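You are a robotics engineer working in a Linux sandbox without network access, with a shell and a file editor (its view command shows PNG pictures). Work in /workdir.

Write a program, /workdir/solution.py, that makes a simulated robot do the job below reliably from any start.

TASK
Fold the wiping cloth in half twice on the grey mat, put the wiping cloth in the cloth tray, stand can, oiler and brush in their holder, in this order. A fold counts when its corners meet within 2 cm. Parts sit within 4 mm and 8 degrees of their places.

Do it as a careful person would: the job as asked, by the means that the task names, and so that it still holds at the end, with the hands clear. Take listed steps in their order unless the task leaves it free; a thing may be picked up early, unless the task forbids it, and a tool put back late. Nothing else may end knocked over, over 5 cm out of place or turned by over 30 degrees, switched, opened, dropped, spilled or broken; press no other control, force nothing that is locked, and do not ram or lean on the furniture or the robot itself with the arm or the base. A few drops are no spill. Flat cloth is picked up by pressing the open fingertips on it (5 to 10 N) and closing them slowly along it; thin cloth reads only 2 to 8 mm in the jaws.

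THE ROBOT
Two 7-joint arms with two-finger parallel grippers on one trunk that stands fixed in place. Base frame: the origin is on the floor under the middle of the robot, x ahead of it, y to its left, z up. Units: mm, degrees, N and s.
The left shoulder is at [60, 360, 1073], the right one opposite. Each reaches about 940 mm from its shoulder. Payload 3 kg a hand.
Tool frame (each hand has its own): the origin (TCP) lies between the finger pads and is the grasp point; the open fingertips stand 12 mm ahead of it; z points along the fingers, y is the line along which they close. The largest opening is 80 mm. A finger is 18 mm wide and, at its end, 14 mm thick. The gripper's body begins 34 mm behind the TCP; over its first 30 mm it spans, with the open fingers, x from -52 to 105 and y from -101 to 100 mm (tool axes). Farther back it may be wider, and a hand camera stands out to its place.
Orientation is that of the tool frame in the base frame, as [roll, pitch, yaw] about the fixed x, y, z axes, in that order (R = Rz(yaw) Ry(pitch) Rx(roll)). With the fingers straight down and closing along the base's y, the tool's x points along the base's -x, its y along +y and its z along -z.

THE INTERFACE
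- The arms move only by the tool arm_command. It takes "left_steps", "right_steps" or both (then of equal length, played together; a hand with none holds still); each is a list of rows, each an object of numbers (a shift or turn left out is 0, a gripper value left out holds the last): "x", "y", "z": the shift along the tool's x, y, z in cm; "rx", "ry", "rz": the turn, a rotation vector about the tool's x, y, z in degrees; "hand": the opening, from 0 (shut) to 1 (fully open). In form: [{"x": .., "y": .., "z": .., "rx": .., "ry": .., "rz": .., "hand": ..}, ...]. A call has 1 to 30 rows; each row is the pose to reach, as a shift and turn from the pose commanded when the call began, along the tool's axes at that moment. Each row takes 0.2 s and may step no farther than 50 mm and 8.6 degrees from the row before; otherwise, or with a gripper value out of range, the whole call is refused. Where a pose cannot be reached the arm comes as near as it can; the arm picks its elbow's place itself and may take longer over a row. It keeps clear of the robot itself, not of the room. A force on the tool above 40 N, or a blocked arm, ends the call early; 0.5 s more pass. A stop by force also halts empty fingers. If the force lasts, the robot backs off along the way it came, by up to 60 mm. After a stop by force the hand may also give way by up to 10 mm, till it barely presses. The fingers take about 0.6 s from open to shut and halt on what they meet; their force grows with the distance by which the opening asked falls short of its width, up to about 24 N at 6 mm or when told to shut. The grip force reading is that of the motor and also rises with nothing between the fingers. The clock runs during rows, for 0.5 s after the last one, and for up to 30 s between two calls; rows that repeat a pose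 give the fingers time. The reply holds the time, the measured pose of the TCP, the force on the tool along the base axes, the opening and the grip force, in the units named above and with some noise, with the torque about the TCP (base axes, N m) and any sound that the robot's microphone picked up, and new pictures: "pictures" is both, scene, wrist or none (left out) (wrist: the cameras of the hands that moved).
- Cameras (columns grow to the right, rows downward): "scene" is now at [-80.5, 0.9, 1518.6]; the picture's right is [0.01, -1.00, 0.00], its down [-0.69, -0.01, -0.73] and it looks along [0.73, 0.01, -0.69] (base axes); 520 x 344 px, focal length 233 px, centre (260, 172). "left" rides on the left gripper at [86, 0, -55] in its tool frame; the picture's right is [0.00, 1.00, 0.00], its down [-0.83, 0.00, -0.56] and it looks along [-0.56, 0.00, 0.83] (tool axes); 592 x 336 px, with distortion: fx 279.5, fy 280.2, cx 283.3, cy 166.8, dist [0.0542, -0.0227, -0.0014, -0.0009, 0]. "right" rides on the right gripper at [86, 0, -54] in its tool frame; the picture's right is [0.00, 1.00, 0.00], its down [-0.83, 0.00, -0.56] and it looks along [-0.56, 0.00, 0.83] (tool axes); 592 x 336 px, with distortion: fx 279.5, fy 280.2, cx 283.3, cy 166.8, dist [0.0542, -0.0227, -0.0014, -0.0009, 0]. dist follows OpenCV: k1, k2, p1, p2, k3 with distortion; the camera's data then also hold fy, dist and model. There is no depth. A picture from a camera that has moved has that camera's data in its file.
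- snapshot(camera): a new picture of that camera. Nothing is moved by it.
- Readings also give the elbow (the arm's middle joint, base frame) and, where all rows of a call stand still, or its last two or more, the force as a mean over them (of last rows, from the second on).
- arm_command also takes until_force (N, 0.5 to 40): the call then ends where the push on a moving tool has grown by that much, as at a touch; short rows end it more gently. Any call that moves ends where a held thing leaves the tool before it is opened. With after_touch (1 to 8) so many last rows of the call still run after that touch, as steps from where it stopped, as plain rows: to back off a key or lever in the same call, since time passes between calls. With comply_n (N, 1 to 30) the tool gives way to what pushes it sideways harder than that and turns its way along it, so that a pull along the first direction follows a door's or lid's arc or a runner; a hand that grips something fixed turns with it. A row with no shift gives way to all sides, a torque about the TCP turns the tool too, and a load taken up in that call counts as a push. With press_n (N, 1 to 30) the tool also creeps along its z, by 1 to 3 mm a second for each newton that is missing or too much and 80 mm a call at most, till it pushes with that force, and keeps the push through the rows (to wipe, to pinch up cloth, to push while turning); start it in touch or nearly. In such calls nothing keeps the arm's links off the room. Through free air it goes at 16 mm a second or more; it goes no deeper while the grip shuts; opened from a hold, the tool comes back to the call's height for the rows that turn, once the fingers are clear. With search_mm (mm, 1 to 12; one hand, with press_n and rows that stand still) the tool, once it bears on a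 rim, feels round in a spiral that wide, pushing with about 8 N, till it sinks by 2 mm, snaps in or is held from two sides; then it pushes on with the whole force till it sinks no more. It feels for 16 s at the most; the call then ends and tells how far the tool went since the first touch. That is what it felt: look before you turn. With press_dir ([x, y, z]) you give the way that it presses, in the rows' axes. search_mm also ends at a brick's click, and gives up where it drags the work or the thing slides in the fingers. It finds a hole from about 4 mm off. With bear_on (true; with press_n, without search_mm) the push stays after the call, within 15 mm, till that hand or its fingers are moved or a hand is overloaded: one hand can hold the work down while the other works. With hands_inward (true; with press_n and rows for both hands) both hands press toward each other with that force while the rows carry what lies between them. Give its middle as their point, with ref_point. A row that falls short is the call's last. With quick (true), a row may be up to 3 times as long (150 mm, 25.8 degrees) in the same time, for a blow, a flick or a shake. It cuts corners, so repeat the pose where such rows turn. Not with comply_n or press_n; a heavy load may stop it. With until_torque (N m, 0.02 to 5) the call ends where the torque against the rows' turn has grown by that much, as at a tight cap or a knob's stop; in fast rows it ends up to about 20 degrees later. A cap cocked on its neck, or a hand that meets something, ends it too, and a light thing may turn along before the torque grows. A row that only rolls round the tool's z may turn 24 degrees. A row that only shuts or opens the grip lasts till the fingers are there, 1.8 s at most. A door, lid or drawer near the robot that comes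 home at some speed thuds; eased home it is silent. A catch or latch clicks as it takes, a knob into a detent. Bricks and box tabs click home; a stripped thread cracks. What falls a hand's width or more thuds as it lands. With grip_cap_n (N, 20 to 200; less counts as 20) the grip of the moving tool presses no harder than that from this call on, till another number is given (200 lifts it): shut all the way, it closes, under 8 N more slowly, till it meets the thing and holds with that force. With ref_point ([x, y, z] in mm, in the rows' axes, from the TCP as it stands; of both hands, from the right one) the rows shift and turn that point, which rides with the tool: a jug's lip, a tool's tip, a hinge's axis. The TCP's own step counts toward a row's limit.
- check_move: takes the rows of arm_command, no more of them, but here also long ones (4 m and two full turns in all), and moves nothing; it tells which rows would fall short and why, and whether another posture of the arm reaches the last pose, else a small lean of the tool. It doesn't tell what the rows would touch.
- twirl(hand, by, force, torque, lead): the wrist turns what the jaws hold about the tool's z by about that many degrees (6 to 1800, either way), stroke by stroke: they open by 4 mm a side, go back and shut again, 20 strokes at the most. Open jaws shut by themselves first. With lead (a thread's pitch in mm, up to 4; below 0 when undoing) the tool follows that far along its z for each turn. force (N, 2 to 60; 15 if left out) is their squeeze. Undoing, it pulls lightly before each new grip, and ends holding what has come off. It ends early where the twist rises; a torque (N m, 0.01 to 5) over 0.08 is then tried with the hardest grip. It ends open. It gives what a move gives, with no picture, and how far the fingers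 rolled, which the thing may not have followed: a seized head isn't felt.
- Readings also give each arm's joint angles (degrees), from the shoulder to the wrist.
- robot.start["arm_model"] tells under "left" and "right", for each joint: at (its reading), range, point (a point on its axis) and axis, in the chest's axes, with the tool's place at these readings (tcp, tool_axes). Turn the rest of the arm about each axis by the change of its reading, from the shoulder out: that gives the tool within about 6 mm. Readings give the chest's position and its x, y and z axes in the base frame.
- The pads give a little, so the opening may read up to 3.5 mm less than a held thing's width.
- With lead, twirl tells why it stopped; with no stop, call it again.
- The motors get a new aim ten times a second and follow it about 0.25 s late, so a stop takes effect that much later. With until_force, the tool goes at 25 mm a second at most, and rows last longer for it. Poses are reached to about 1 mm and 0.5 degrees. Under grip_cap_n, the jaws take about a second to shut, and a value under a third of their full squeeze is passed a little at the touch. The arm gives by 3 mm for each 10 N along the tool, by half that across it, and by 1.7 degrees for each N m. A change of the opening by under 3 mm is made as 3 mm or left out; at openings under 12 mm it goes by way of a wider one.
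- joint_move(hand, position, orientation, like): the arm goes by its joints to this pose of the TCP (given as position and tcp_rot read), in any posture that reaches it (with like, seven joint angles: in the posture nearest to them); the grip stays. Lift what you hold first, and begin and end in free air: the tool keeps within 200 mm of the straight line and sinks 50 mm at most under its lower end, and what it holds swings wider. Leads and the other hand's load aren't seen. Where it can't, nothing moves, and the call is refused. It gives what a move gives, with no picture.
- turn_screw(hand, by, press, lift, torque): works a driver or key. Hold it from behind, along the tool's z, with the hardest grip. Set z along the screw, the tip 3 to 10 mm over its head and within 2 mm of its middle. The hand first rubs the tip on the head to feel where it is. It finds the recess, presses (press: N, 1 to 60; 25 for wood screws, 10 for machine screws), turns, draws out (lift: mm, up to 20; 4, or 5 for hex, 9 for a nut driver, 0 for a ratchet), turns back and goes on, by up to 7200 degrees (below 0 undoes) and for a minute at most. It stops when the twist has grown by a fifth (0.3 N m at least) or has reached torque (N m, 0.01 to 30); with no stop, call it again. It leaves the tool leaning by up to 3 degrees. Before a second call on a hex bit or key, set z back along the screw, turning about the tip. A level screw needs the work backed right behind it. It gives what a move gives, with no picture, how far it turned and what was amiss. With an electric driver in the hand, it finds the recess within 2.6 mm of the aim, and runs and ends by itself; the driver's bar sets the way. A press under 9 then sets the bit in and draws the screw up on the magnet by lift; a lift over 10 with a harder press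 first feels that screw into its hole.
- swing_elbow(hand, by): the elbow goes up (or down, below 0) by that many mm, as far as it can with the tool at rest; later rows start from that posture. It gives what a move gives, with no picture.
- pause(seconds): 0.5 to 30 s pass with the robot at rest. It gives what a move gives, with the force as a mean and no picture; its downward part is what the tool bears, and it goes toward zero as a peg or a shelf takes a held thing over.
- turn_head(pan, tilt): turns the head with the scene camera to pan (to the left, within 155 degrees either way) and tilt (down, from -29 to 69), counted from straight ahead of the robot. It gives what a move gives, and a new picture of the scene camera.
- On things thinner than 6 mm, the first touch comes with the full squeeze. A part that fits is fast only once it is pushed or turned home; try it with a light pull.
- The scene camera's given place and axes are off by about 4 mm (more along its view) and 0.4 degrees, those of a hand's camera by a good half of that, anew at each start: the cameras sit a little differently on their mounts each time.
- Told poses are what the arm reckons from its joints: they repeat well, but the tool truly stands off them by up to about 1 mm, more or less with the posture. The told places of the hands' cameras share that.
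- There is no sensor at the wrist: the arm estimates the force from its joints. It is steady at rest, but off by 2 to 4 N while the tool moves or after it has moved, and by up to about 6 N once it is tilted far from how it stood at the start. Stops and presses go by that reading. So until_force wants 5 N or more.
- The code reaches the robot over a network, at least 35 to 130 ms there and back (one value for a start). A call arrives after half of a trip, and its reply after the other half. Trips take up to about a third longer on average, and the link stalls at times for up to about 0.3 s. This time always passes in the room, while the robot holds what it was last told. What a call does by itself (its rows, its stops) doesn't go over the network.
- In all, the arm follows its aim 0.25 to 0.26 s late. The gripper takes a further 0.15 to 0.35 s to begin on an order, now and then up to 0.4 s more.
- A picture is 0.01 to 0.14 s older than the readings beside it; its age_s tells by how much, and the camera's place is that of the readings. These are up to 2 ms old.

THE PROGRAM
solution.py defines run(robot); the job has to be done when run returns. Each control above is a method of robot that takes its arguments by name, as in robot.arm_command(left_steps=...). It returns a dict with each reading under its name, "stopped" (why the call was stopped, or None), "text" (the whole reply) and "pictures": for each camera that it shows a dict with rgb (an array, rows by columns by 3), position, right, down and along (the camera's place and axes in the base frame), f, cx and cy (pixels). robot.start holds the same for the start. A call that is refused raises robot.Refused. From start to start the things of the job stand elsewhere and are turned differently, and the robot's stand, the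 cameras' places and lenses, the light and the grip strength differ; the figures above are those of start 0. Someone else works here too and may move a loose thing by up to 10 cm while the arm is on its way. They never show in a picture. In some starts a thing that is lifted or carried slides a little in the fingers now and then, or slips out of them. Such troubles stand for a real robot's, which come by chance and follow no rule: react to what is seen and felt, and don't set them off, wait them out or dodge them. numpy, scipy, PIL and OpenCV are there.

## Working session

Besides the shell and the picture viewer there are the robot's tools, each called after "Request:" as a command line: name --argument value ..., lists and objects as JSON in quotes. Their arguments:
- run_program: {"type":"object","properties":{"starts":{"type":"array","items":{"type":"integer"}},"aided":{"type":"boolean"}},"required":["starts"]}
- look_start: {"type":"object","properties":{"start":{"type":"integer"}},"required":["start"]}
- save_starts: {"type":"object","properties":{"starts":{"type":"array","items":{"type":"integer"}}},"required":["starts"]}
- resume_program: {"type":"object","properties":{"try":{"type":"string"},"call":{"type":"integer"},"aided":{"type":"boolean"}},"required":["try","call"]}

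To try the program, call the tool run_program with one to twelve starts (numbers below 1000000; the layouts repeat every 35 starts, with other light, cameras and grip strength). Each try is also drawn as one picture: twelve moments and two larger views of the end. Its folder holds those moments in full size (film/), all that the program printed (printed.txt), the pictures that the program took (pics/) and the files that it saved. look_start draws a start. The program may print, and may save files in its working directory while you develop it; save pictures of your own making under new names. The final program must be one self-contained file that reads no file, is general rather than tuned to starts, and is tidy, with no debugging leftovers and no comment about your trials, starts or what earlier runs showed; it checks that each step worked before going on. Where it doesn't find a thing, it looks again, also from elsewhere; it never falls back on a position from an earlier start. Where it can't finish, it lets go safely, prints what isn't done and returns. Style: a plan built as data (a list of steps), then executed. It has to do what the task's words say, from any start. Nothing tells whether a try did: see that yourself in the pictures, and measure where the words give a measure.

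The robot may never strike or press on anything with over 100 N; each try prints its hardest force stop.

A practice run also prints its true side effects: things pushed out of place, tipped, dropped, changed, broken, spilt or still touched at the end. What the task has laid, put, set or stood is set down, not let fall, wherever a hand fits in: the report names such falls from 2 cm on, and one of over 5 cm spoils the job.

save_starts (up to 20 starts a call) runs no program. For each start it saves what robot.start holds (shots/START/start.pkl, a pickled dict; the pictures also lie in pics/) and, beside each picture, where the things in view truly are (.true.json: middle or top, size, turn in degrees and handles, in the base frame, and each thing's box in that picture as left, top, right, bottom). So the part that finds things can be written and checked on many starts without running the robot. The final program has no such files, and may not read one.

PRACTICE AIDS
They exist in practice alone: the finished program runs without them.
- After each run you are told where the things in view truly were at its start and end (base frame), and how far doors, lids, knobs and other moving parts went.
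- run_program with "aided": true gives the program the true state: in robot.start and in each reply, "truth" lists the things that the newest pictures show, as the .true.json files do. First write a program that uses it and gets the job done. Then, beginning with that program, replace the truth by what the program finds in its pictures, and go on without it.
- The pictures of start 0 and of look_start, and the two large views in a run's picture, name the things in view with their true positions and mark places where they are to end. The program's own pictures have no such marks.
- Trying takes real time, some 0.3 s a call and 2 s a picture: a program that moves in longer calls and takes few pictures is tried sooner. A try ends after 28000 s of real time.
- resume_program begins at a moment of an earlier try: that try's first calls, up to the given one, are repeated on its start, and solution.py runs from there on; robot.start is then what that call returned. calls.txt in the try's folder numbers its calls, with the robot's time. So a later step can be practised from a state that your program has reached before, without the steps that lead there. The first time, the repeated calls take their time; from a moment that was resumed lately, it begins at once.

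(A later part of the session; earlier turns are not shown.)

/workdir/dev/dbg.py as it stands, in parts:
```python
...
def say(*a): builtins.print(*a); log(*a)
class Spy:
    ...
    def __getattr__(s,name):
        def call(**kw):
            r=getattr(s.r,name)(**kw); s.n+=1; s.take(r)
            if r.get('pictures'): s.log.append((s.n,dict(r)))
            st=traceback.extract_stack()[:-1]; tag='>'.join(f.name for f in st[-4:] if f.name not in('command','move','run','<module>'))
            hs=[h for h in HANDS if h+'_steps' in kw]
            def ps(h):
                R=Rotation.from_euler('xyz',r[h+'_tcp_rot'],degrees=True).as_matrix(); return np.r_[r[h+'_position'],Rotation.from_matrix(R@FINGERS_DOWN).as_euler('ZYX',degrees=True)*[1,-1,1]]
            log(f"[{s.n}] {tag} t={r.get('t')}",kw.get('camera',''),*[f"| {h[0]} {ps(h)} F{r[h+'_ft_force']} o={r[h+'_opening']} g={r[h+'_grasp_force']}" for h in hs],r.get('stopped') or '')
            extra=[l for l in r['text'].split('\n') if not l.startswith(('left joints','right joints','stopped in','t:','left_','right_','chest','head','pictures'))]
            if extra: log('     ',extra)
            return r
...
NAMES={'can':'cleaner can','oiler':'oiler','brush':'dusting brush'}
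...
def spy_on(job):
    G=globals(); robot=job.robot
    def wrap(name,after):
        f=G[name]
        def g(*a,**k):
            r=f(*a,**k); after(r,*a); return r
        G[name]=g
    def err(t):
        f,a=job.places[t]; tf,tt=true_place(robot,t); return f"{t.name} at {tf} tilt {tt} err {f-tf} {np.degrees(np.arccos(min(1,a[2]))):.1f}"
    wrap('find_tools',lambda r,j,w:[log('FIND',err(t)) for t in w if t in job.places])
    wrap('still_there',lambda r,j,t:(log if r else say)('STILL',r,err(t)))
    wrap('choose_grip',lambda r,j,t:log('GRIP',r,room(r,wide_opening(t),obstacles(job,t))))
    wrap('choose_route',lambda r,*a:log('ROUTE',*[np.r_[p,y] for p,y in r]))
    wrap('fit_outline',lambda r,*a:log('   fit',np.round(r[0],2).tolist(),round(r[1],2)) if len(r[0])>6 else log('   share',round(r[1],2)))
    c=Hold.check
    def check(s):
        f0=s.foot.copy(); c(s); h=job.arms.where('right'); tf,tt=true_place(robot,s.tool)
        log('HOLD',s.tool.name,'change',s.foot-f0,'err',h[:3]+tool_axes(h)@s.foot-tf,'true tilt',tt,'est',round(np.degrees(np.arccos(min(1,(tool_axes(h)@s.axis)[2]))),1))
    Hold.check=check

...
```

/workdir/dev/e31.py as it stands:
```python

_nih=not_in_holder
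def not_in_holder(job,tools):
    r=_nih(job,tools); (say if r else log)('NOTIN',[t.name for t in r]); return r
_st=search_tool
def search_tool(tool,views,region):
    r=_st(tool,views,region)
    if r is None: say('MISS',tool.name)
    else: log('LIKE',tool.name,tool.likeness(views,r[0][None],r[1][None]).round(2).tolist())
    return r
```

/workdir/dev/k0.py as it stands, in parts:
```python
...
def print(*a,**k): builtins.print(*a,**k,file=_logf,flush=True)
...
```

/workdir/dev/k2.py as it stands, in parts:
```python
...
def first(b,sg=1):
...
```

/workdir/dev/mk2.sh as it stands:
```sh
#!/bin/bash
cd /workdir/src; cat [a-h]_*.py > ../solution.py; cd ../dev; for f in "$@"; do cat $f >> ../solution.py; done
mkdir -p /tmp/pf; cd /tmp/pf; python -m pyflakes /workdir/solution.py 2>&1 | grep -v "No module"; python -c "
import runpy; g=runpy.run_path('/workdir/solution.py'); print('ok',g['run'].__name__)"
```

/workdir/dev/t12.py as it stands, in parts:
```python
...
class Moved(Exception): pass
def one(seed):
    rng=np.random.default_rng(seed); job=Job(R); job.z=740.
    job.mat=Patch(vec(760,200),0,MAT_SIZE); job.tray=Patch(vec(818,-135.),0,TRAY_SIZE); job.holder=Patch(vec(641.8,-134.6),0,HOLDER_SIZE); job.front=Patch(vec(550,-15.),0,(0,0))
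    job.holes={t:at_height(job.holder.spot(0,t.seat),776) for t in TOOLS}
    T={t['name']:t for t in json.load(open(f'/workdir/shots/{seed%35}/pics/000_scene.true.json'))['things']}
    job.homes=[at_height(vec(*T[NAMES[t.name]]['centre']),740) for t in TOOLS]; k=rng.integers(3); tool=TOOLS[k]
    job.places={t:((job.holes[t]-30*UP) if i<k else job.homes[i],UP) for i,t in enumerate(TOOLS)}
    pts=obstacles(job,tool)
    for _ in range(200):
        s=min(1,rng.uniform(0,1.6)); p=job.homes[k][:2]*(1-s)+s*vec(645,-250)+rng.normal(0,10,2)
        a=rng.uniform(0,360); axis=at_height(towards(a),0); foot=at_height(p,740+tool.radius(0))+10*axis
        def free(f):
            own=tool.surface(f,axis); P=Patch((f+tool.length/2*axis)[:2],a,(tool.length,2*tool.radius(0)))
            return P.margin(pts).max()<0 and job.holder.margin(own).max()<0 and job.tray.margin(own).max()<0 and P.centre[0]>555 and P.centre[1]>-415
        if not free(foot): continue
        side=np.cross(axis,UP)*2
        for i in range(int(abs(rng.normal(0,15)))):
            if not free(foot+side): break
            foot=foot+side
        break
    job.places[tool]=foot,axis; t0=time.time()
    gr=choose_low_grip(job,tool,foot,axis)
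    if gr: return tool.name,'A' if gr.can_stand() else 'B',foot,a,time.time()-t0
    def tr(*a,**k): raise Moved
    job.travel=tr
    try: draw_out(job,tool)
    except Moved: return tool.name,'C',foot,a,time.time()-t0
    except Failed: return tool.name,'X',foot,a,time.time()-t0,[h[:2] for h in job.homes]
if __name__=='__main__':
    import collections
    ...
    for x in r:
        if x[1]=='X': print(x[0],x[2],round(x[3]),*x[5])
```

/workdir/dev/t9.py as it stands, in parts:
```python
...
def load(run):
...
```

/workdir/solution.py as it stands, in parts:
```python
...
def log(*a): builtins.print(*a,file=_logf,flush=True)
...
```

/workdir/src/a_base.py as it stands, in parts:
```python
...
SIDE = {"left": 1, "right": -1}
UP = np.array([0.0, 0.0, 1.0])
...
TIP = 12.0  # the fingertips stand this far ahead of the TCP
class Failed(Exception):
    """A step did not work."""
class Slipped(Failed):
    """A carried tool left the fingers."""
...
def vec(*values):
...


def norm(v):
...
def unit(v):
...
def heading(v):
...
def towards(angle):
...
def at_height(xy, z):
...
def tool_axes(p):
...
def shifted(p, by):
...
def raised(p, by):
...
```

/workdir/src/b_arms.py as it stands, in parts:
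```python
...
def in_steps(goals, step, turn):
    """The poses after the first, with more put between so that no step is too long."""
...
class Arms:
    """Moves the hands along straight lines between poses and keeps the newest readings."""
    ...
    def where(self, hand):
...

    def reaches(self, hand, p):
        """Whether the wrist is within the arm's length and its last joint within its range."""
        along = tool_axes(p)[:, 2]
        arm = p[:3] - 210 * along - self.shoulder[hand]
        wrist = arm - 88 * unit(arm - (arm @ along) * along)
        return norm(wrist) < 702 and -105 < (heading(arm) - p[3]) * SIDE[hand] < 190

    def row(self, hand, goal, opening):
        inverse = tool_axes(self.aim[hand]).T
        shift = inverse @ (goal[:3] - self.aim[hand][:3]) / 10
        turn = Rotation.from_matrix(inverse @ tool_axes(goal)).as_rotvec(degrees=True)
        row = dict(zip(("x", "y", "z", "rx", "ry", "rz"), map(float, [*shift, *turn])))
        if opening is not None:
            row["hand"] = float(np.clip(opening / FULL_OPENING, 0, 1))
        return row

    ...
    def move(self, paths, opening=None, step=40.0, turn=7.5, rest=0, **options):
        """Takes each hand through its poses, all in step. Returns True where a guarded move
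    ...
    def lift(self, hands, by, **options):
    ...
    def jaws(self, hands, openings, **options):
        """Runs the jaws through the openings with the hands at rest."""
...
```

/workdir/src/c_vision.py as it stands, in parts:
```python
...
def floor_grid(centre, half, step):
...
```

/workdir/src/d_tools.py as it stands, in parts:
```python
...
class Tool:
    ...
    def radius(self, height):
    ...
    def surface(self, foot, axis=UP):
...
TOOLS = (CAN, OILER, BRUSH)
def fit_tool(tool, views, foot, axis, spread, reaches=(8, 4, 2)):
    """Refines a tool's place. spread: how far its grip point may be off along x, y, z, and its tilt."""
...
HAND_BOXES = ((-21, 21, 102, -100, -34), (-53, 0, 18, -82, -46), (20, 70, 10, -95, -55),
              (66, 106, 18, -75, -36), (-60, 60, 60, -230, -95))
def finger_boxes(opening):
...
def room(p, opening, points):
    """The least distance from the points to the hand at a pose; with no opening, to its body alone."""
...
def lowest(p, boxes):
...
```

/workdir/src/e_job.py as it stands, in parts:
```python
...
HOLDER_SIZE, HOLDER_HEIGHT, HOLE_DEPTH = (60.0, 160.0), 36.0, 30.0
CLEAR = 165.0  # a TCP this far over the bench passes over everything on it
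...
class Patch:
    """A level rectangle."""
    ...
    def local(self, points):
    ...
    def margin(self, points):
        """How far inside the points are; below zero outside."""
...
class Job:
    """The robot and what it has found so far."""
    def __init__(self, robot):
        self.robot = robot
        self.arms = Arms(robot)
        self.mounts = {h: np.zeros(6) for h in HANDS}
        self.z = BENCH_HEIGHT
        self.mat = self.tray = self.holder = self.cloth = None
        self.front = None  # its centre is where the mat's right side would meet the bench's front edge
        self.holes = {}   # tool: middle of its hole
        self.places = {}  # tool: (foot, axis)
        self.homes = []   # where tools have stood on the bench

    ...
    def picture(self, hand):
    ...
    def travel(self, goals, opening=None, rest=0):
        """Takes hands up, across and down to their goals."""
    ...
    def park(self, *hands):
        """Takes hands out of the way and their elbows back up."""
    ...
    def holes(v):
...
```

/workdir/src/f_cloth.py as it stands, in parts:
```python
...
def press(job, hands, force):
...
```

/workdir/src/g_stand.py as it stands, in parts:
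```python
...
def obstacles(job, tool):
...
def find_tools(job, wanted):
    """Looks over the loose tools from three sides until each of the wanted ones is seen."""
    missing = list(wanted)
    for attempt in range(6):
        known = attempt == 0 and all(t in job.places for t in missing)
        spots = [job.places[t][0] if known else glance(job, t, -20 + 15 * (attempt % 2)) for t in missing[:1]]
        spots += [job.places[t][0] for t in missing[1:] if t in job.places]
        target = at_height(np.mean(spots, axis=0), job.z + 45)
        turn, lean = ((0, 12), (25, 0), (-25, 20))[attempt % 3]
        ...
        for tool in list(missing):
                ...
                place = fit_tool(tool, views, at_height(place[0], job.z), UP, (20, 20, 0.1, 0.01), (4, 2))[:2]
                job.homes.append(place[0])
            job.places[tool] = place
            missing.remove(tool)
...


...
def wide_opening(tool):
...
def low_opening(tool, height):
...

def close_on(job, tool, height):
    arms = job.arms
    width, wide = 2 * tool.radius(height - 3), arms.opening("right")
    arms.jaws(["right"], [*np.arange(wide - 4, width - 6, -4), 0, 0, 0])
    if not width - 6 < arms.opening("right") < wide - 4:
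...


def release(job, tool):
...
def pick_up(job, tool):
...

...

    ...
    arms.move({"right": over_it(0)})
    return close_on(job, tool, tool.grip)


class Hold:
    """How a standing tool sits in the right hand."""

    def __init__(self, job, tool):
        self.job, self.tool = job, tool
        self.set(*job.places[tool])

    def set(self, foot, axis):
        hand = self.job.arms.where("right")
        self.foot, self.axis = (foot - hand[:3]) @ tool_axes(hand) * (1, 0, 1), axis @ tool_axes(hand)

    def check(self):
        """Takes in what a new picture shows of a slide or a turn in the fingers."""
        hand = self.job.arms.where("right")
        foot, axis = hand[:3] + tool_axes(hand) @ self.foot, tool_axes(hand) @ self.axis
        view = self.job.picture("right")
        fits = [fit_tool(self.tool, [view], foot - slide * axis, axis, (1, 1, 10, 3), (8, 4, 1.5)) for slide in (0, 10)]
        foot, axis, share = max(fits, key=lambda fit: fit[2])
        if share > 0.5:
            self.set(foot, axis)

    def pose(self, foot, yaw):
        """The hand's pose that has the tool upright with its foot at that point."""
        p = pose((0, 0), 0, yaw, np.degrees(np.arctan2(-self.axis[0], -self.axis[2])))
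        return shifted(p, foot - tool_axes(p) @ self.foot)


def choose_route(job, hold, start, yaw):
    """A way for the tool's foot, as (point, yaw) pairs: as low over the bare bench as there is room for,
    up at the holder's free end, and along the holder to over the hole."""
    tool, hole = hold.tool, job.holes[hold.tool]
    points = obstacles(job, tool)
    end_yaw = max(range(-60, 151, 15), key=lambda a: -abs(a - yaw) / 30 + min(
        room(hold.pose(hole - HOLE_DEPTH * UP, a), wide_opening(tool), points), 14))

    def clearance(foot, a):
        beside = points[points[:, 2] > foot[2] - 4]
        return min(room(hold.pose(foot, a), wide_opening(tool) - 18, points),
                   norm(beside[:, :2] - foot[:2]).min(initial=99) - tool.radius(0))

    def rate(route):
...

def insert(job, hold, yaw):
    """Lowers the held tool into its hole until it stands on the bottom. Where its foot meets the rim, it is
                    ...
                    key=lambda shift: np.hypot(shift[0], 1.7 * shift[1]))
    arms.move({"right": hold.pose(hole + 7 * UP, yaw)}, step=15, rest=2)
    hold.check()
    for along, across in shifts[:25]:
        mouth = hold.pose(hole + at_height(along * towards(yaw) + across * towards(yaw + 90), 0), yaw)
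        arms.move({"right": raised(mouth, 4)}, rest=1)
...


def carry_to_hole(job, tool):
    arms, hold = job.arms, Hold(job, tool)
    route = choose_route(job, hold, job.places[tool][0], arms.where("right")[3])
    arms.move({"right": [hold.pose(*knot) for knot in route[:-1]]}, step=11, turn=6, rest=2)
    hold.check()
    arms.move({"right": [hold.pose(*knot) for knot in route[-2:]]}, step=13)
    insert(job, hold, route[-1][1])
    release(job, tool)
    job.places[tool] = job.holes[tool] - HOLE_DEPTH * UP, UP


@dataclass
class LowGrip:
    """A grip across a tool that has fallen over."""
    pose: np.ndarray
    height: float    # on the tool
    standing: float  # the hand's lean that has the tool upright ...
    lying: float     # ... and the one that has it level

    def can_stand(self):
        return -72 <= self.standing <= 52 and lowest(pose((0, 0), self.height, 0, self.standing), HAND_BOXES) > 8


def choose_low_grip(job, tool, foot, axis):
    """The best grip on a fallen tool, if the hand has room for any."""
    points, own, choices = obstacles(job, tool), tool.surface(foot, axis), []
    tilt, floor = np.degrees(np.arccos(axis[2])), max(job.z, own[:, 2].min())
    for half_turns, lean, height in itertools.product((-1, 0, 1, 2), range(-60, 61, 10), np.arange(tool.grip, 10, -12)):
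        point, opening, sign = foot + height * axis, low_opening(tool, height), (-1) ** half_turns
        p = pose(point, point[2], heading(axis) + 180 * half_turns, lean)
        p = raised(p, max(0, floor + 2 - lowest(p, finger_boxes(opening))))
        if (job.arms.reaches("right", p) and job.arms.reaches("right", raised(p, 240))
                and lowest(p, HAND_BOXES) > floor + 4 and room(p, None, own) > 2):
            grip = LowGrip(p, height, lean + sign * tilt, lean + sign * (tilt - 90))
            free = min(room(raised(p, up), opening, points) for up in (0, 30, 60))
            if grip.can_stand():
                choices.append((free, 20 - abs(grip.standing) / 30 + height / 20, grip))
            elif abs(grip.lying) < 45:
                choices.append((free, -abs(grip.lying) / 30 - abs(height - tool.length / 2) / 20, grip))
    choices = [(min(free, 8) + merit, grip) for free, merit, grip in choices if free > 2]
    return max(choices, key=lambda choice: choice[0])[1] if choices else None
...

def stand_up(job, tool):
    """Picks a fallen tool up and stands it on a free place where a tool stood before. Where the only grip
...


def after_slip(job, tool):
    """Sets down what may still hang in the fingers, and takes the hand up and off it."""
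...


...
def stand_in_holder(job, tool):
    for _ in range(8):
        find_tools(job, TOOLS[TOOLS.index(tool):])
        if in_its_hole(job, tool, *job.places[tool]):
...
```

View /workdir/runs/050_start26/film.png

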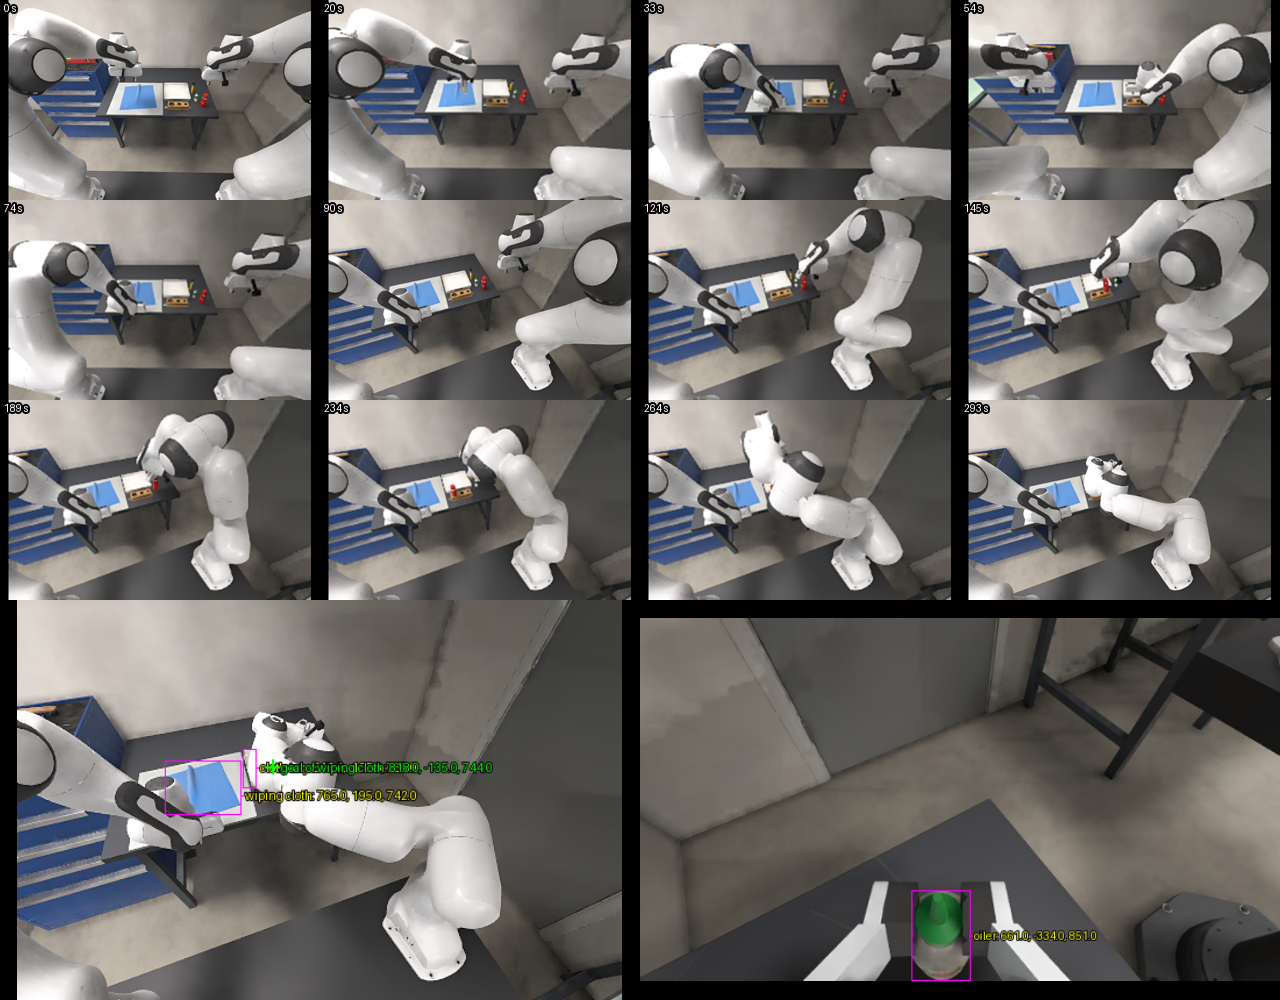

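```bash
cd /workdir; cat > /tmp/el.py <<'EOF'
import pickle,sys
for d in sys.argv[1:]:
    L=pickle.load(open(f'runs/{d}/log.pkl','rb'))
    print(d,[(n,round(r['right_elbow'][2]-1073)) for n,r in L if 'right_elbow' in r][:80])
    if d==sys.argv[1]: print(L[3][1].keys())
EOF
python /tmp/el.py 044_start65 050_start26 | cut -c1-900; grep -n "check_move" -r dev runs/0*/solution.py | head -3
```

```text
044_start65 [(0, 325), (3, 321), (110, 321)]
dict_keys(['stopped', 'text', 'taken', 'truth', 'pictures'])
050_start26 [(0, 316), (3, 321), (38, 321)]
```

```bash
cd /workdir/dev; sed -i "s/ o={r\[h+'_opening'\]} g=/ e={round(r[h+'_elbow'][2]-1073)} o={r[h+'_opening']} g=/" dbg.py
cat > e35.py <<'EOF'

def run(robot):
    job=Job(robot); arms=job.arms; job.park('right'); job.park('left')
    import time
    for yaw,x,y in ((-90,680,-370),(191,585,-262),(160,585,-262),(130,640,-250),(90,700,-250),(0,760,-300),(-50,720,-350),(-120,650,-340),(-140,650,-340)):
        P=[pose((x,y),950,yaw,-50),pose((x,y),757,yaw,-50),pose(vec(x,y)-60*towards(yaw),800,yaw,0),pose(vec(x,y)-83*towards(yaw),830,yaw,40)]
        K=[k[0] for k in in_steps([p[None] for p in [arms.aim['right']]+P],100,20)]
        t=time.time(); r=robot.check_move(right_steps=[arms.row('right',k,None) for k in K])
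        print(yaw,len(K),{k:v for k,v in r.items() if k not in('truth','pictures','text')},repr(r['text'][:500]),round(time.time()-t,1))
EOF
./mk2.sh dbg.py e35.py
```

```text
ok run
```

Request:
run_program --starts '[3]' --aided true

```text
start 3: the program ran to its end; ended at 5 s after 11 calls; force stops 0; side effects: none; picture: runs/051_start3/film.png
truly, at the start (base frame, mm): wiping cloth middle [765.0, 195.0, 742.0], its own corners [[604.0, 327.0, 741.0], [633.0, 33.0, 741.0], [926.0, 79.0, 741.0], [899.0, 343.0, 741.0]], 95% lying open; grey mat top [760.0, 200.0, 740.0], turned -90.0 degrees; cloth tray top [818.0, -135.0, 744.0], turned -90.0 degrees; cleaner can middle [596.0, -336.0, 802.0], turned -70.0 degrees; oiler middle [828.0, -326.0, 792.0], turned -91.0 degrees; dusting brush middle [704.0, -327.0, 799.0], turned -98.0 degrees; cloth tray middle [818.0, -135.0, 755.0], turned -90.0 degrees
truly, at the end (base frame, mm): wiping cloth middle [765.0, 195.0, 742.0], its own corners [[604.0, 327.0, 741.0], [633.0, 33.0, 741.0], [926.0, 79.0, 741.0], [899.0, 343.0, 741.0]], 95% lying open; grey mat top [760.0, 200.0, 740.0], turned -90.0 degrees; cloth tray top [818.0, -135.0, 744.0], turned -90.0 degrees; cleaner can middle [596.0, -336.0, 802.0], turned -70.0 degrees; oiler middle [828.0, -326.0, 792.0], turned -91.0 degrees; dusting brush middle [704.0, -327.0, 799.0], turned -98.0 degrees
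-90 14 {'stopped': None, 'every row is in reach': ''} 'every row is in reach' 0.3
191 20 {'stopped': None, 'right hand would fall short': 'row 18, 19, 20 (row 18: joint 7 at its end (1 is at the shoulder); short by 27.0 mm and 23.0 degrees; another posture of the arm reaches the last pose)'} 'right hand would fall short: row 18, 19, 20 (row 18: joint 7 at its end (1 is at the shoulder); short by 27.0 mm and 23.0 degrees; another posture of the arm reaches the last pose)' 4.7
160 18 {'stopped': None, 'every row is in reach': ''} 'every row is in reach' 0.4
130 16 {'stopped': None, 'every row is in reach': ''} 'every row is in reach' 0.3
90 14 {'stopped': None, 'every row is in reach': ''} 'every row is in reach' 0.4
0 11 {'stopped': None, 'right hand would fall short': 'row 4, 5, 6, 7 (row 4: the arm is stretched; short by 66.0 mm and 9.0 degrees; another posture of the arm reaches the last pose)'} 'right hand would fall short: row 4, 5, 6, 7 (row 4: the arm is stretched; short by 66.0 mm and 9.0 degrees; another posture of the arm reaches the last pose)' 1.4
-50 12 {'stopped': None, 'every row is in reach': ''} 'every row is in reach' 0.3
-120 16 {'stopped': None, 'every row is in reach': ''} 'every row is in reach' 0.3
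-140 17 {'stopped': None, 'right hand would fall short': 'row 17 (row 17: joint 2, 7 at its end (1 is at the shoulder); short by 11.0 mm and 12.0 degrees; another posture of the arm reaches the last pose)'} 'right hand would fall short: row 17 (row 17: joint 2, 7 at its end (1 is at the shoulder); short by 11.0 mm and 12.0 degrees; another posture of the arm reaches the last pose)' 1.8
```

```bash
cd /workdir; cp -r src dev/src_bak_050; python - <<'EOF'
import re
p='src/g_stand.py'; s=open(p).read()

s=s.replace('''                job.homes.append(place[0])
''','''                job.homes.setdefault(tool, place[0])
''')

a=s.index('class Hold:'); b=s.index('def insert(')
s=s[:a]+'''class Hold:
    """How a tool sits in the right hand. It is steered by knots: (the point for its foot, the hand's yaw,
    how far the tool is tipped over in that direction), kept in the form of a pose."""

    def __init__(self, job, tool, hand, place, opening):
        self.job, self.tool, self.opening = job, tool, opening
        self.set(hand, *place)

    def set(self, hand, foot, axis):
        self.foot, self.axis = (foot - hand[:3]) @ tool_axes(hand) * (1, 0, 1), axis @ tool_axes(hand)
        self.lean = np.degrees(np.arctan2(-self.axis[0], -self.axis[2]))  # of the hand, with the tool upright

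    def check(self):
        """Takes in what a new picture shows of a slide or a turn in the fingers."""
        hand = self.job.arms.where("right")
        foot, axis = hand[:3] + tool_axes(hand) @ self.foot, tool_axes(hand) @ self.axis
        view = self.job.picture("right")
        fits = [fit_tool(self.tool, [view], foot - slide * axis, axis, (1, 1, 10, 3), (8, 4, 1.5)) for slide in (0, 10)]
        foot, axis, share = max(fits, key=lambda fit: fit[2])
        if share > 0.5:
            self.set(hand, foot, axis)

    def pose(self, knot):
        p = pose((0, 0), 0, knot[3], self.lean - knot[4])
        return shifted(p, knot[:3] - tool_axes(p) @ self.foot)

    def clearance(self, knot, points):
        """How far the tool, the hand and the wrist keep from the points and from what is under these."""
        p, heights = self.pose(knot), np.linspace(0, self.tool.length, 10)[:, None]
        core, radii = knot[:3] + heights * (tool_axes(p) @ self.axis), self.tool.radius(heights)
        beside = points[:, 2] > core[:, 2:] - radii * abs(towards(knot[4])[1]) - 4
        gaps = norm(points[:, :2] - core[:, None, :2]) - radii
        return min(gaps[beside].min(initial=99), room(p, self.opening, points),
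                   norm(points - self.job.arms.wrist("right", p)).min() - 75)


def knot_at(foot, yaw, tipped=0.0):
    return pose(foot, foot[2], yaw, tipped)


def between(knots, step):
    return [k[0] for k in in_steps([k[None] for k in knots], step, step)]


def choose_route(job, hold, start, yaw):
    """Knots that keep a standing tool as low over the bare bench as there is room for,
    take it up at the holder's free end, and along the holder to over its hole."""
    tool, hole = hold.tool, job.holes[hold.tool]
    points = obstacles(job, tool)
    end_yaw = max(range(-60, 151, 15), key=lambda a: -abs(a - yaw) / 30 + min(
        room(hold.pose(knot_at(hole - HOLE_DEPTH * UP, a)), wide_opening(tool), points), 14))

    def rate(route):
        """Its least clearance, and its merit."""
        knots = between(route, 12)
        least = min(hold.clearance(knot, points) for knot in knots)
        over_tray = sum(job.tray.margin(knot) > -tool.radius(0) for knot in knots)
        return least, 10 * min(least, 14) - len(knots) - 2 * over_tray

    def routes(z):
        for side, turn, aside in itertools.product((0, -30, 30), (0, -50, 50), (0, -20, 20, -45, 45)):
            gate = job.holder.spot(side, -job.holder.size[1] / 2 - tool.radius(0) - 22)
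            out = aside * towards(heading(gate - start[:2]) + 90)
            vias = [pose(start[:2] + share * (gate - start[:2]) + out, z, yaw + turn) for share in (0.2, 0.7)]
            if all(job.arms.reaches("right", hold.pose(knot)) for knot in vias):
                yield [pose(start, z, yaw), *vias, pose(gate, z, (yaw + turn + end_yaw) / 2),
                       *[pose(point, max(z, hole[2] + 10), end_yaw) for point in (gate, hole)]]

    for height in (10, 25, 48, 140):
        rated = [(rate(route), route) for route in routes(max(job.z + height, start[2] + 10))]
        (least, _), route = max(rated, key=lambda r: r[0][1], default=((0, 0), None))
        if least > 6:
            return route
    raise Failed(f"no free way for the {tool.name}")


'''+s[b:]
s=s.replace('hold.pose(hole + 7 * UP, yaw)','hold.pose(knot_at(hole + 7 * UP, yaw))')
s=s.replace('hold.pose(hole + at_height(along * towards(yaw) + across * towards(yaw + 90), 0), yaw)','hold.pose(shifted(knot_at(hole, yaw), along * towards(yaw) + across * towards(yaw + 90)))')

a=s.index('def carry_to_hole('); b=s.index('def after_slip(')
s=s[:a]+'''def carry_to_hole(job, tool):
    arms, hand = job.arms, job.arms.where("right")
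    hold = Hold(job, tool, hand, job.places[tool], wide_opening(tool) - 18)
    route = choose_route(job, hold, job.places[tool][0], hand[3])
    arms.move({"right": [hold.pose(knot) for knot in route[:-1]]}, step=11, turn=6, rest=2)
    hold.check()
    arms.move({"right": [hold.pose(knot) for knot in route[-2:]]}, step=13)
    insert(job, hold, route[-1][3])
    release(job, tool)
    job.places[tool] = job.holes[tool] - HOLE_DEPTH * UP, UP


# ---------------------------------------------------------------- steps: a tool that has fallen over

def low_grips(job, tool, foot, axis):
    """The grips across a fallen tool that the hand has room for, as (hold, knot), those with most room first."""
    points, own, grips = obstacles(job, tool), tool.surface(foot, axis), []
    floor = max(job.z, own[:, 2].min())
    for height, half_turns, lean in itertools.product(np.arange(tool.grip, 10, -12), (-1, 0, 1), range(-50, 51, 10)):
        point, opening = foot + height * axis, low_opening(tool, height)
        p = pose(point, point[2], heading(axis) + 180 * half_turns, lean)
        if not (job.arms.reaches("right", p) and job.arms.reaches("right", raised(p, CLEAR))):
            continue
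        p = raised(p, max(0, floor + 2 - lowest(p, finger_boxes(opening))))
        if lowest(p, HAND_BOXES) > floor + 4 and room(p, None, own) > 2:
            free = min(room(raised(p, up), opening, points) for up in (0, 30, 60))
            if free > 2 and norm(points - job.arms.wrist("right", p)).min() > 75:
                hold = Hold(job, tool, p, (foot, axis), opening)
                merit = min(free, 8) - abs(lean) / 30 - abs(height - 0.7 * tool.length) / 20
                grips.append((merit, (hold, knot_at(foot, p[3], hold.lean - lean))))
    return [grip for _, grip in sorted(grips, key=lambda grip: -grip[0])]


def bench_spots(job, near):
    """Points of the bench round those where the tools stood, the nearest first."""
    spots = np.vstack([floor_grid(home, 25, 25).reshape(-1, 2) for home in job.homes.values()])
    return sorted(at_height(spots[job.front.local(spots)[:, 0] > 35], job.z), key=lambda spot: norm(spot - near))


def free_way(job, hold, start, end, rise, points):
    """The hand's poses from one knot to another with the tool so much higher, if they are free and in reach."""
    def free(knot, least):
        return job.arms.reaches("right", hold.pose(knot)) and hold.clearance(knot, points) > least

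    if free(end, 8):
        knots = between([raised(start, rise), raised(end, rise + 4)], 15)
        if all(free(knot, 3) for knot in knots):
            return [hold.pose(knot) for knot in (start, raised(start, rise), *knots, end)]
    return None


def ways_up(job, tool, place, rises=(6, 45)):
    """Ways to tip a fallen tool up onto its foot, as (hold, poses), the lowest first."""
    points, spots = obstacles(job, tool), bench_spots(job, place[0])[:12]
    grips = [(hold, start) for hold, start in low_grips(job, tool, *place)
             if abs(hold.lean) < 52 and lowest(hold.pose(np.zeros(6)), HAND_BOXES) > 8]
    for rise, (hold, start), turn, spot in itertools.product(rises, grips[:4], (0, 35, -35, 70, -70), spots):
        way = free_way(job, hold, start, knot_at(spot, start[3] + turn), rise, points)
        if way:
            yield hold, way


def ways_round(job, tool, place):
    """Ways to lay a fallen tool down anew, so that it can then be tipped up."""
    points, ends = obstacles(job, tool), []
    grips = [(hold, start) for hold, start in low_grips(job, tool, *place) if abs(abs(hold.lean) - 90) < 45]
    for spot, angle in itertools.product(bench_spots(job, place[0]) if grips else (), (-80, 120, -55, 90, 150)):
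        axis = at_height(towards(angle), 0)
        foot = spot - tool.length / 2 * axis + tool.radius(0) * UP
        lying = Patch(spot[:2], angle, (tool.length, 2 * tool.radius(0)))
        if len(ends) < 6 and lying.margin(points).max() < -12 and any(ways_up(job, tool, (foot, axis), [6])):
            ends.append((foot, angle))
    for rise, (hold, start), (foot, angle), turns in itertools.product((6, 45, 140), grips[:12], ends, (0, -1, 1)):
        tipped = 90 * np.sign(start[4])
        way = free_way(job, hold, start, knot_at(foot, angle + tipped - 90 + 360 * turns, tipped), rise, points)
        if way:
            yield hold, way


def draw_out(job, tool):
    """Presses the shut fingertips on a tool that lies hemmed in, and draws it along its length
    until the jaws fit round it."""
    arms, (foot, axis) = job.arms, job.places[tool]
    points = obstacles(job, tool)
    for distance, sign in itertools.product(range(20, 221, 20), (1, -1)):
        way = sign * at_height(unit(axis[:2]), 0)
        shift, middle = (distance + 15) * way, foot + tool.length / 2 * axis
        swept = Patch((middle + shift / 2)[:2], heading(way), (tool.length + distance + 15, 2 * tool.radius(0)))
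        goal = middle + shift
        on_bench = job.front.local(goal)[0] > 30 and norm(bench_spots(job, goal)[0] - goal) < 100
        if on_bench and swept.margin(points).max() < 6 and low_grips(job, tool, foot + distance * way, axis):
            touches = [pose(point, point[2] + tool.radius(0) + TIP, heading(way) + turn)
                       for point in (foot + 20 * axis, foot + 50 * axis) for turn in range(-270, 271, 90)]
            for path in (np.linspace(p, shifted(p, shift), 8) for p in touches):
                if all(arms.reaches("right", p) and room(p, 1, points) > 2 for p in path):
                    job.travel({"right": raised(path[0], 12)}, 0)
                    press(job, ["right"], 4)
                    arms.move({"right": shifted(arms.aim["right"], shift)}, step=8, press_n=4)
                    arms.lift(["right"], 40)
                    job.places[tool] = foot + shift, axis
                    return
    raise Failed(f"cannot get at the {tool.name} where it lies")


def right_tool(job, tool):
    """One move toward having a fallen tool stand again: tips it up, else lays it down handier, else draws it out."""
    arms, place = job.arms, job.places[tool]
    job.park("right")
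    ways = (itertools.islice(search(job, tool, place), 0, 60, 6) for search in (ways_up, ways_round))
    for hold, way in itertools.chain.from_iterable(ways):
        if arms.can_pass("right", [raised(way[0], CLEAR), *way]):
            break
    else:
        return draw_out(job, tool)
    job.travel({"right": raised(way[0], 45)}, hold.opening)
    arms.move({"right": way[0]}, step=4, until_force=8)
    if close_on(job, hold.opening - 12):
        arms.move({"right": way[1:-1]}, step=16, turn=5)
        arms.move({"right": raised(way[-1], -10)}, step=3, until_force=5)
        job.places[tool] = way[-1][:3] + tool_axes(way[-1]) @ hold.foot, UP
        release(job, tool)
        arms.lift(["right"], 40)


'''+s[b:]

s=s.replace('''def close_on(job, tool, height):
    arms = job.arms
    width, wide = 2 * tool.radius(height - 3), arms.opening("right")
''','''def close_on(job, width):
    arms, wide = job.arms, job.arms.opening("right")
''')
s=s.replace("return close_on(job, tool, tool.grip)","return close_on(job, 2 * tool.radius(tool.grip - 3))")
s=s.replace("stand_up(job, tool)","right_tool(job, tool)")
open(p,'w').write(s)

p='src/e_job.py'; s=open(p).read()
s=s.replace("self.homes = []   # where tools have stood on the bench","self.homes = {}   # tool: where it first stood on the bench")
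open(p,'w').write(s)

p='src/b_arms.py'; s=open(p).read()
a=s.index('    def reaches('); b=s.index('    def row(')
s=s[:a]+'''    def wrist(self, hand, p):
        """Where the forearm ends for a pose of the hand."""
        along = tool_axes(p)[:, 2]
        arm = p[:3] - 210 * along - self.shoulder[hand]
        return self.shoulder[hand] + arm - 88 * unit(arm - (arm @ along) * along)

    def reaches(self, hand, p):
        """Whether the wrist is within the arm's length and its last joint within its range."""
        arm = self.wrist(hand, p) - self.shoulder[hand]
        return norm(arm) < 702 and -105 < (heading(arm) - p[3]) * SIDE[hand] < 190

    def can_pass(self, hand, poses):
        """Asks the robot whether the arm gets through the poses from its present posture."""
        goals = in_steps([p[None] for p in (self.aim[hand], *poses)], 60, 15)
        rows = [self.row(hand, goals[i][0], None) for i in np.linspace(0, len(goals) - 1, min(len(goals), 30)).astype(int)]
        return "fall short" not in self.robot.check_move(**{hand + "_steps": rows})["text"]

'''+s[b:]
open(p,'w').write(s)
EOF
```

```text
(no output)
```

```bash
cd /workdir; python - <<'EOF'
p='src/g_stand.py'; s=open(p).read()
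s=s.replace('''    floor = max(job.z, own[:, 2].min())
    for height, half_turns, lean in itertools.product(np.arange(tool.grip, 10, -12), (-1, 0, 1), range(-50, 51, 10)):
''','''    floor, heights = max(job.z, own[:, 2].min()), (tool.grip, *tool.length * vec(0.53, 0.38, 0.18))
    for height, half_turns, lean in itertools.product(heights, (-1, 0, 1), range(-50, 51, 10)):
''')
s=s.replace('''    for _ in range(8):
        find_tools''','''    for _ in range(14):
        job.park("right")
        find_tools''')
open(p,'w').write(s)
s=open('dev/t12.py').read()
s=s.replace("job.homes=[at_height(vec(*T[NAMES[t.name]]['centre']),740) for t in TOOLS]","job.homes={t:at_height(vec(*T[NAMES[t.name]]['centre']),740) for t in TOOLS}")
s=s.replace("job.homes[i]","job.homes[t]").replace("job.homes[k]","job.homes[tool]")
a=s.index("    gr=choose_low_grip"); b=s.index("if __name__")
s=s[:a]+'''    def tr(*a,**k): pass
    job.travel=tr; job.arms.move=tr; job.arms.lift=tr; draw_out.__globals__['press']=tr; seq=''; first=foot
    for _ in range(4):
        place=job.places[tool]
        w=next(ways_up(job,tool,place),None)
        if w: seq+='U%d'%round(w[1][1][2]-w[1][0][2]); break
        w=next(ways_round(job,tool,place),None)
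        if w:
            hold,way=w; seq+='R%d'%round(way[1][2]-way[0][2]); R_=tool_axes(way[-1]); job.places[tool]=way[-1][:3]+R_@hold.foot,R_@hold.axis; continue
        try: draw_out(job,tool); seq+='D'
        except Failed: seq+='X'; break
    return tool.name,seq,first,a,time.time()-t0,[h[:2] for h in job.homes.values()]
'''+s[b:]
s=s.replace("x[1]=='X': print(x[0],","'U' not in x[1] or '140' in x[1]: print(x[0],x[1],")
open('dev/t12.py','w').write(s)
EOF
cd dev; ./mk2.sh dbg.py; cd /tmp/pf; nproc; OMP_NUM_THREADS=1 timeout 550 python /workdir/dev/t12.py 200
```

```text
ok run
2
[(('brush', 'DR6U6'), 2), (('brush', 'R45U6'), 1), (('brush', 'R6U6'), 43), (('brush', 'U6'), 28), (('can', 'DDDD'), 5), (('can', 'DR140U6'), 2), (('can', 'R140U6'), 3), (('can', 'R6U6'), 27), (('can', 'U45'), 1), (('can', 'U6'), 17), (('oiler', 'DDDD'), 3), (('oiler', 'DU6'), 1), (('oiler', 'DX'), 2), (('oiler', 'R140U6'), 3), (('oiler', 'R45U6'), 1), (('oiler', 'R6U6'), 21), (('oiler', 'U45'), 5), (('oiler', 'U6'), 34), (('oiler', 'X'), 1)] 45.4508376121521 3.8783058083057402
oiler R140U6 [ 752.1 -320.6  754. ] 323 [ 626. -275.] [ 839. -296.] [ 744. -302.]
oiler DDDD [ 647.3 -267.7  754. ] 192 [ 776. -356.] [ 676. -283.] [ 723. -322.]
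can DDDD [ 599.8 -256.5  760. ] 102 [ 600. -264.] [ 651. -328.] [ 716. -311.]
can R140U6 [ 647.6 -268.6  760. ] 333 [ 649. -291.] [ 727. -347.] [ 835. -316.]
oiler DX [ 628.6 -232.2  754. ] 182 [ 776. -356.] [ 676. -283.] [ 723. -322.]
oiler X [ 721.7 -316.8  754. ] 14 [ 661. -312.] [ 728. -278.] [ 771. -357.]
oiler DDDD [ 612.9 -248.9  754. ] 240 [ 776. -356.] [ 676. -283.] [ 723. -322.]
can DDDD [ 597.1 -245.5  760. ] 101 [ 600. -264.] [ 651. -328.] [ 716. -311.]
can DR140U6 [ 656.1 -270.1  760. ] 348 [ 611. -287.] [ 692. -314.] [ 764. -346.]
can R140U6 [ 643.1 -235.3  760. ] 183 [ 666. -322.] [ 604. -308.] [ 852. -298.]
can DDDD [ 642.5 -275.3  760. ] 208 [ 666. -292.] [ 717. -353.] [ 766. -354.]
oiler R140U6 [ 729.  -304.4  754. ] 342 [ 661. -312.] [ 728. -278.] [ 771. -357.]
oiler DX [ 618.7 -256.1  754. ] 215 [ 776. -356.] [ 676. -283.] [ 723. -322.]
can DDDD [ 674.3 -280.6  760. ] 349 [ 666. -292.] [ 717. -353.] [ 766. -354.]
oiler DDDD [ 655.4 -284.3  754. ] 217 [ 776. -356.] [ 676. -283.] [ 723. -322.]
can DR140U6 [ 602.5 -277.3  760. ] 324 [ 596. -272.] [ 614. -340.] [ 753. -283.]
can DDDD [ 648.  -298.4  760. ] 212 [ 666. -292.] [ 717. -353.] [ 766. -354.]
oiler R140U6 [ 786.1 -326.1  754. ] 24 [ 618. -330.] [ 836. -343.] [ 713. -321.]
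can R140U6 [ 632.1 -344.4  760. ] 35 [ 630. -337.] [ 710. -331.] [ 793. -309.]
```

```bash
cd /workdir; python - <<'EOF'
p='src/g_stand.py'; s=open(p).read()
a=s.index('def bench_spots('); b=s.index('def free_way(')
s=s[:a]+'''def bench_spots(job, near):
    """Points of the bench beside the tray and on the mat where a tool may be put, the nearest first."""
    rightmost = job.front.local(np.array(list(job.homes.values())))[:, 1].min()
    lefts = [*(rightmost + vec(-25, 5, 35, 65)), 90, 130]
    spots = [at_height(job.front.spot(ahead, left), job.z) for ahead in range(45, 330, 35) for left in lefts]
    return sorted((spot for spot in spots if max(job.tray.margin(spot), job.holder.margin(spot)) < -25),
                  key=lambda spot: norm(spot - near))


'''+s[b:]
s=s.replace("(-80, 120, -55, 90, 150)","(-80, 120, -55, -105, 90, 150)")
open(p,'w').write(s)
EOF
cd dev; ./mk2.sh dbg.py; cd /tmp/pf; sed -i 's/Pool(4)/Pool(2)/' /workdir/dev/t12.py; OMP_NUM_THREADS=1 timeout 570 python /workdir/dev/t12.py 200
```

```text
ok run
[(('brush', 'DR6U6'), 2), (('brush', 'R45U6'), 1), (('brush', 'R6U6'), 42), (('brush', 'U6'), 28), (('brush', 'X'), 1), (('can', 'DR140U6'), 3), (('can', 'DR6U6'), 1), (('can', 'R140U6'), 4), (('can', 'R6U6'), 29), (('can', 'U45'), 1), (('can', 'U6'), 17), (('oiler', 'DU6'), 1), (('oiler', 'R140U6'), 2), (('oiler', 'R6U6'), 29), (('oiler', 'U45'), 5), (('oiler', 'U6'), 34)] 9.110045433044434 1.2649719536304473
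oiler R140U6 [ 752.1 -320.6  754. ] 323 [ 626. -275.] [ 839. -296.] [ 744. -302.]
brush X [ 874.2 -322.9  749.7] 8 [ 642. -325.] [ 708. -314.] [ 866. -308.]
can R140U6 [ 599.8 -256.5  760. ] 102 [ 600. -264.] [ 651. -328.] [ 716. -311.]
can R140U6 [ 647.6 -268.6  760. ] 333 [ 649. -291.] [ 727. -347.] [ 835. -316.]
can DR140U6 [ 597.1 -245.5  760. ] 101 [ 600. -264.] [ 651. -328.] [ 716. -311.]
can DR140U6 [ 656.1 -270.1  760. ] 348 [ 611. -287.] [ 692. -314.] [ 764. -346.]
can R140U6 [ 643.1 -235.3  760. ] 183 [ 666. -322.] [ 604. -308.] [ 852. -298.]
can DR140U6 [ 674.3 -280.6  760. ] 349 [ 666. -292.] [ 717. -353.] [ 766. -354.]
oiler R140U6 [ 786.1 -326.1  754. ] 24 [ 618. -330.] [ 836. -343.] [ 713. -321.]
can R140U6 [ 632.1 -344.4  760. ] 35 [ 630. -337.] [ 710. -331.] [ 793. -309.]
```

```bash
cd /workdir; python - <<'EOF'
p='src/g_stand.py'; s=open(p).read()
a=s.index('def bench_spots('); b=s.index('def free_way(')
s=s[:a]+'''def bench_spots(job, near):
    """Points of the bench beside the tray and on the mat where a tool may be put.
    The first lie between the given point and where the tools stood."""
    homes = np.array(list(job.homes.values()))
    lefts = [*(job.front.local(homes)[:, 1].min() + vec(-25, 5, 35, 65)), 90, 130]
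    spots = [at_height(job.front.spot(ahead, left), job.z) for ahead in range(45, 330, 35) for left in lefts]
    return sorted((spot for spot in spots if job.tray.margin(spot) < -25 and job.holder.margin(spot) < -42),
                  key=lambda spot: norm(spot - near) + 0.8 * norm(spot - homes.mean(0)))


'''+s[b:]
s=s.replace("norm(bench_spots(job, goal)[0] - goal) < 100","norm(goal - bench_spots(job, goal)).min() < 45")
open(p,'w').write(s)
EOF
cat > dev/e34.py <<'EOF'

PLAN=PLAN[:4]+[("park",lambda job:job.park('left')),("tray",measure_tray)]+PLAN[-4:]
def check_tray(job): pass
_carry=carry_to_hole; _dropped=set(); _rng=None
def carry_to_hole(job,tool):
    global _rng
    if _rng is None: _rng=np.random.default_rng(int(job.robot.start['pictures']['scene']['rgb'].sum())%100000)
    if tool in _dropped: return _carry(job,tool)
    _dropped.add(tool)
    arms=job.arms; hold=Hold(job,tool,arms.where('right'),job.places[tool],wide_opening(tool)-18)
    route=choose_route(job,hold,job.places[tool][0],arms.where('right')[3])
    P=[hold.pose(k) for k in between(route,11)]; n=int(_rng.integers(2,len(P)-6))
    path=P[:n]
    tip=path[-1]+vec(0,0,_rng.uniform(2,8),0,_rng.choice([-1,1])*_rng.uniform(10,18),_rng.choice([-1,1])*_rng.uniform(0,16))
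    arms.move({'right':path+[tip]},step=11,turn=6)
    arms.tool_width=None; arms.jaws(['right'],[70]*6); arms.lift(['right'],50); arms.jaws(['right'],[0]*5)
    log('DROP',tool.name,tip); raise Slipped('test')
EOF
cat >> dev/e31.py <<'EOF'
_rt=right_tool; _do=draw_out; _cp=Arms.can_pass
def right_tool(job,tool):
    say('UP',tool.name,job.places[tool][0].round(),round(heading(job.places[tool][1])),round(job.places[tool][1][2],1)); _rt(job,tool)
def draw_out(job,tool): say('DRAW'); _do(job,tool)
def can_pass(s,hand,poses):
    r=_cp(s,hand,poses); log('PASS',r,poses[1],poses[2],poses[-1])
    if not r: say('NOPASS')
    return r
Arms.can_pass=can_pass
EOF
sed -i "s/\*\[np.r_\[p,y\] for p,y in r\]/*[k[:4] for k in r]/" dev/dbg.py; cd dev; ./mk2.sh dbg.py e31.py e34.py
```

```text
ok run
```

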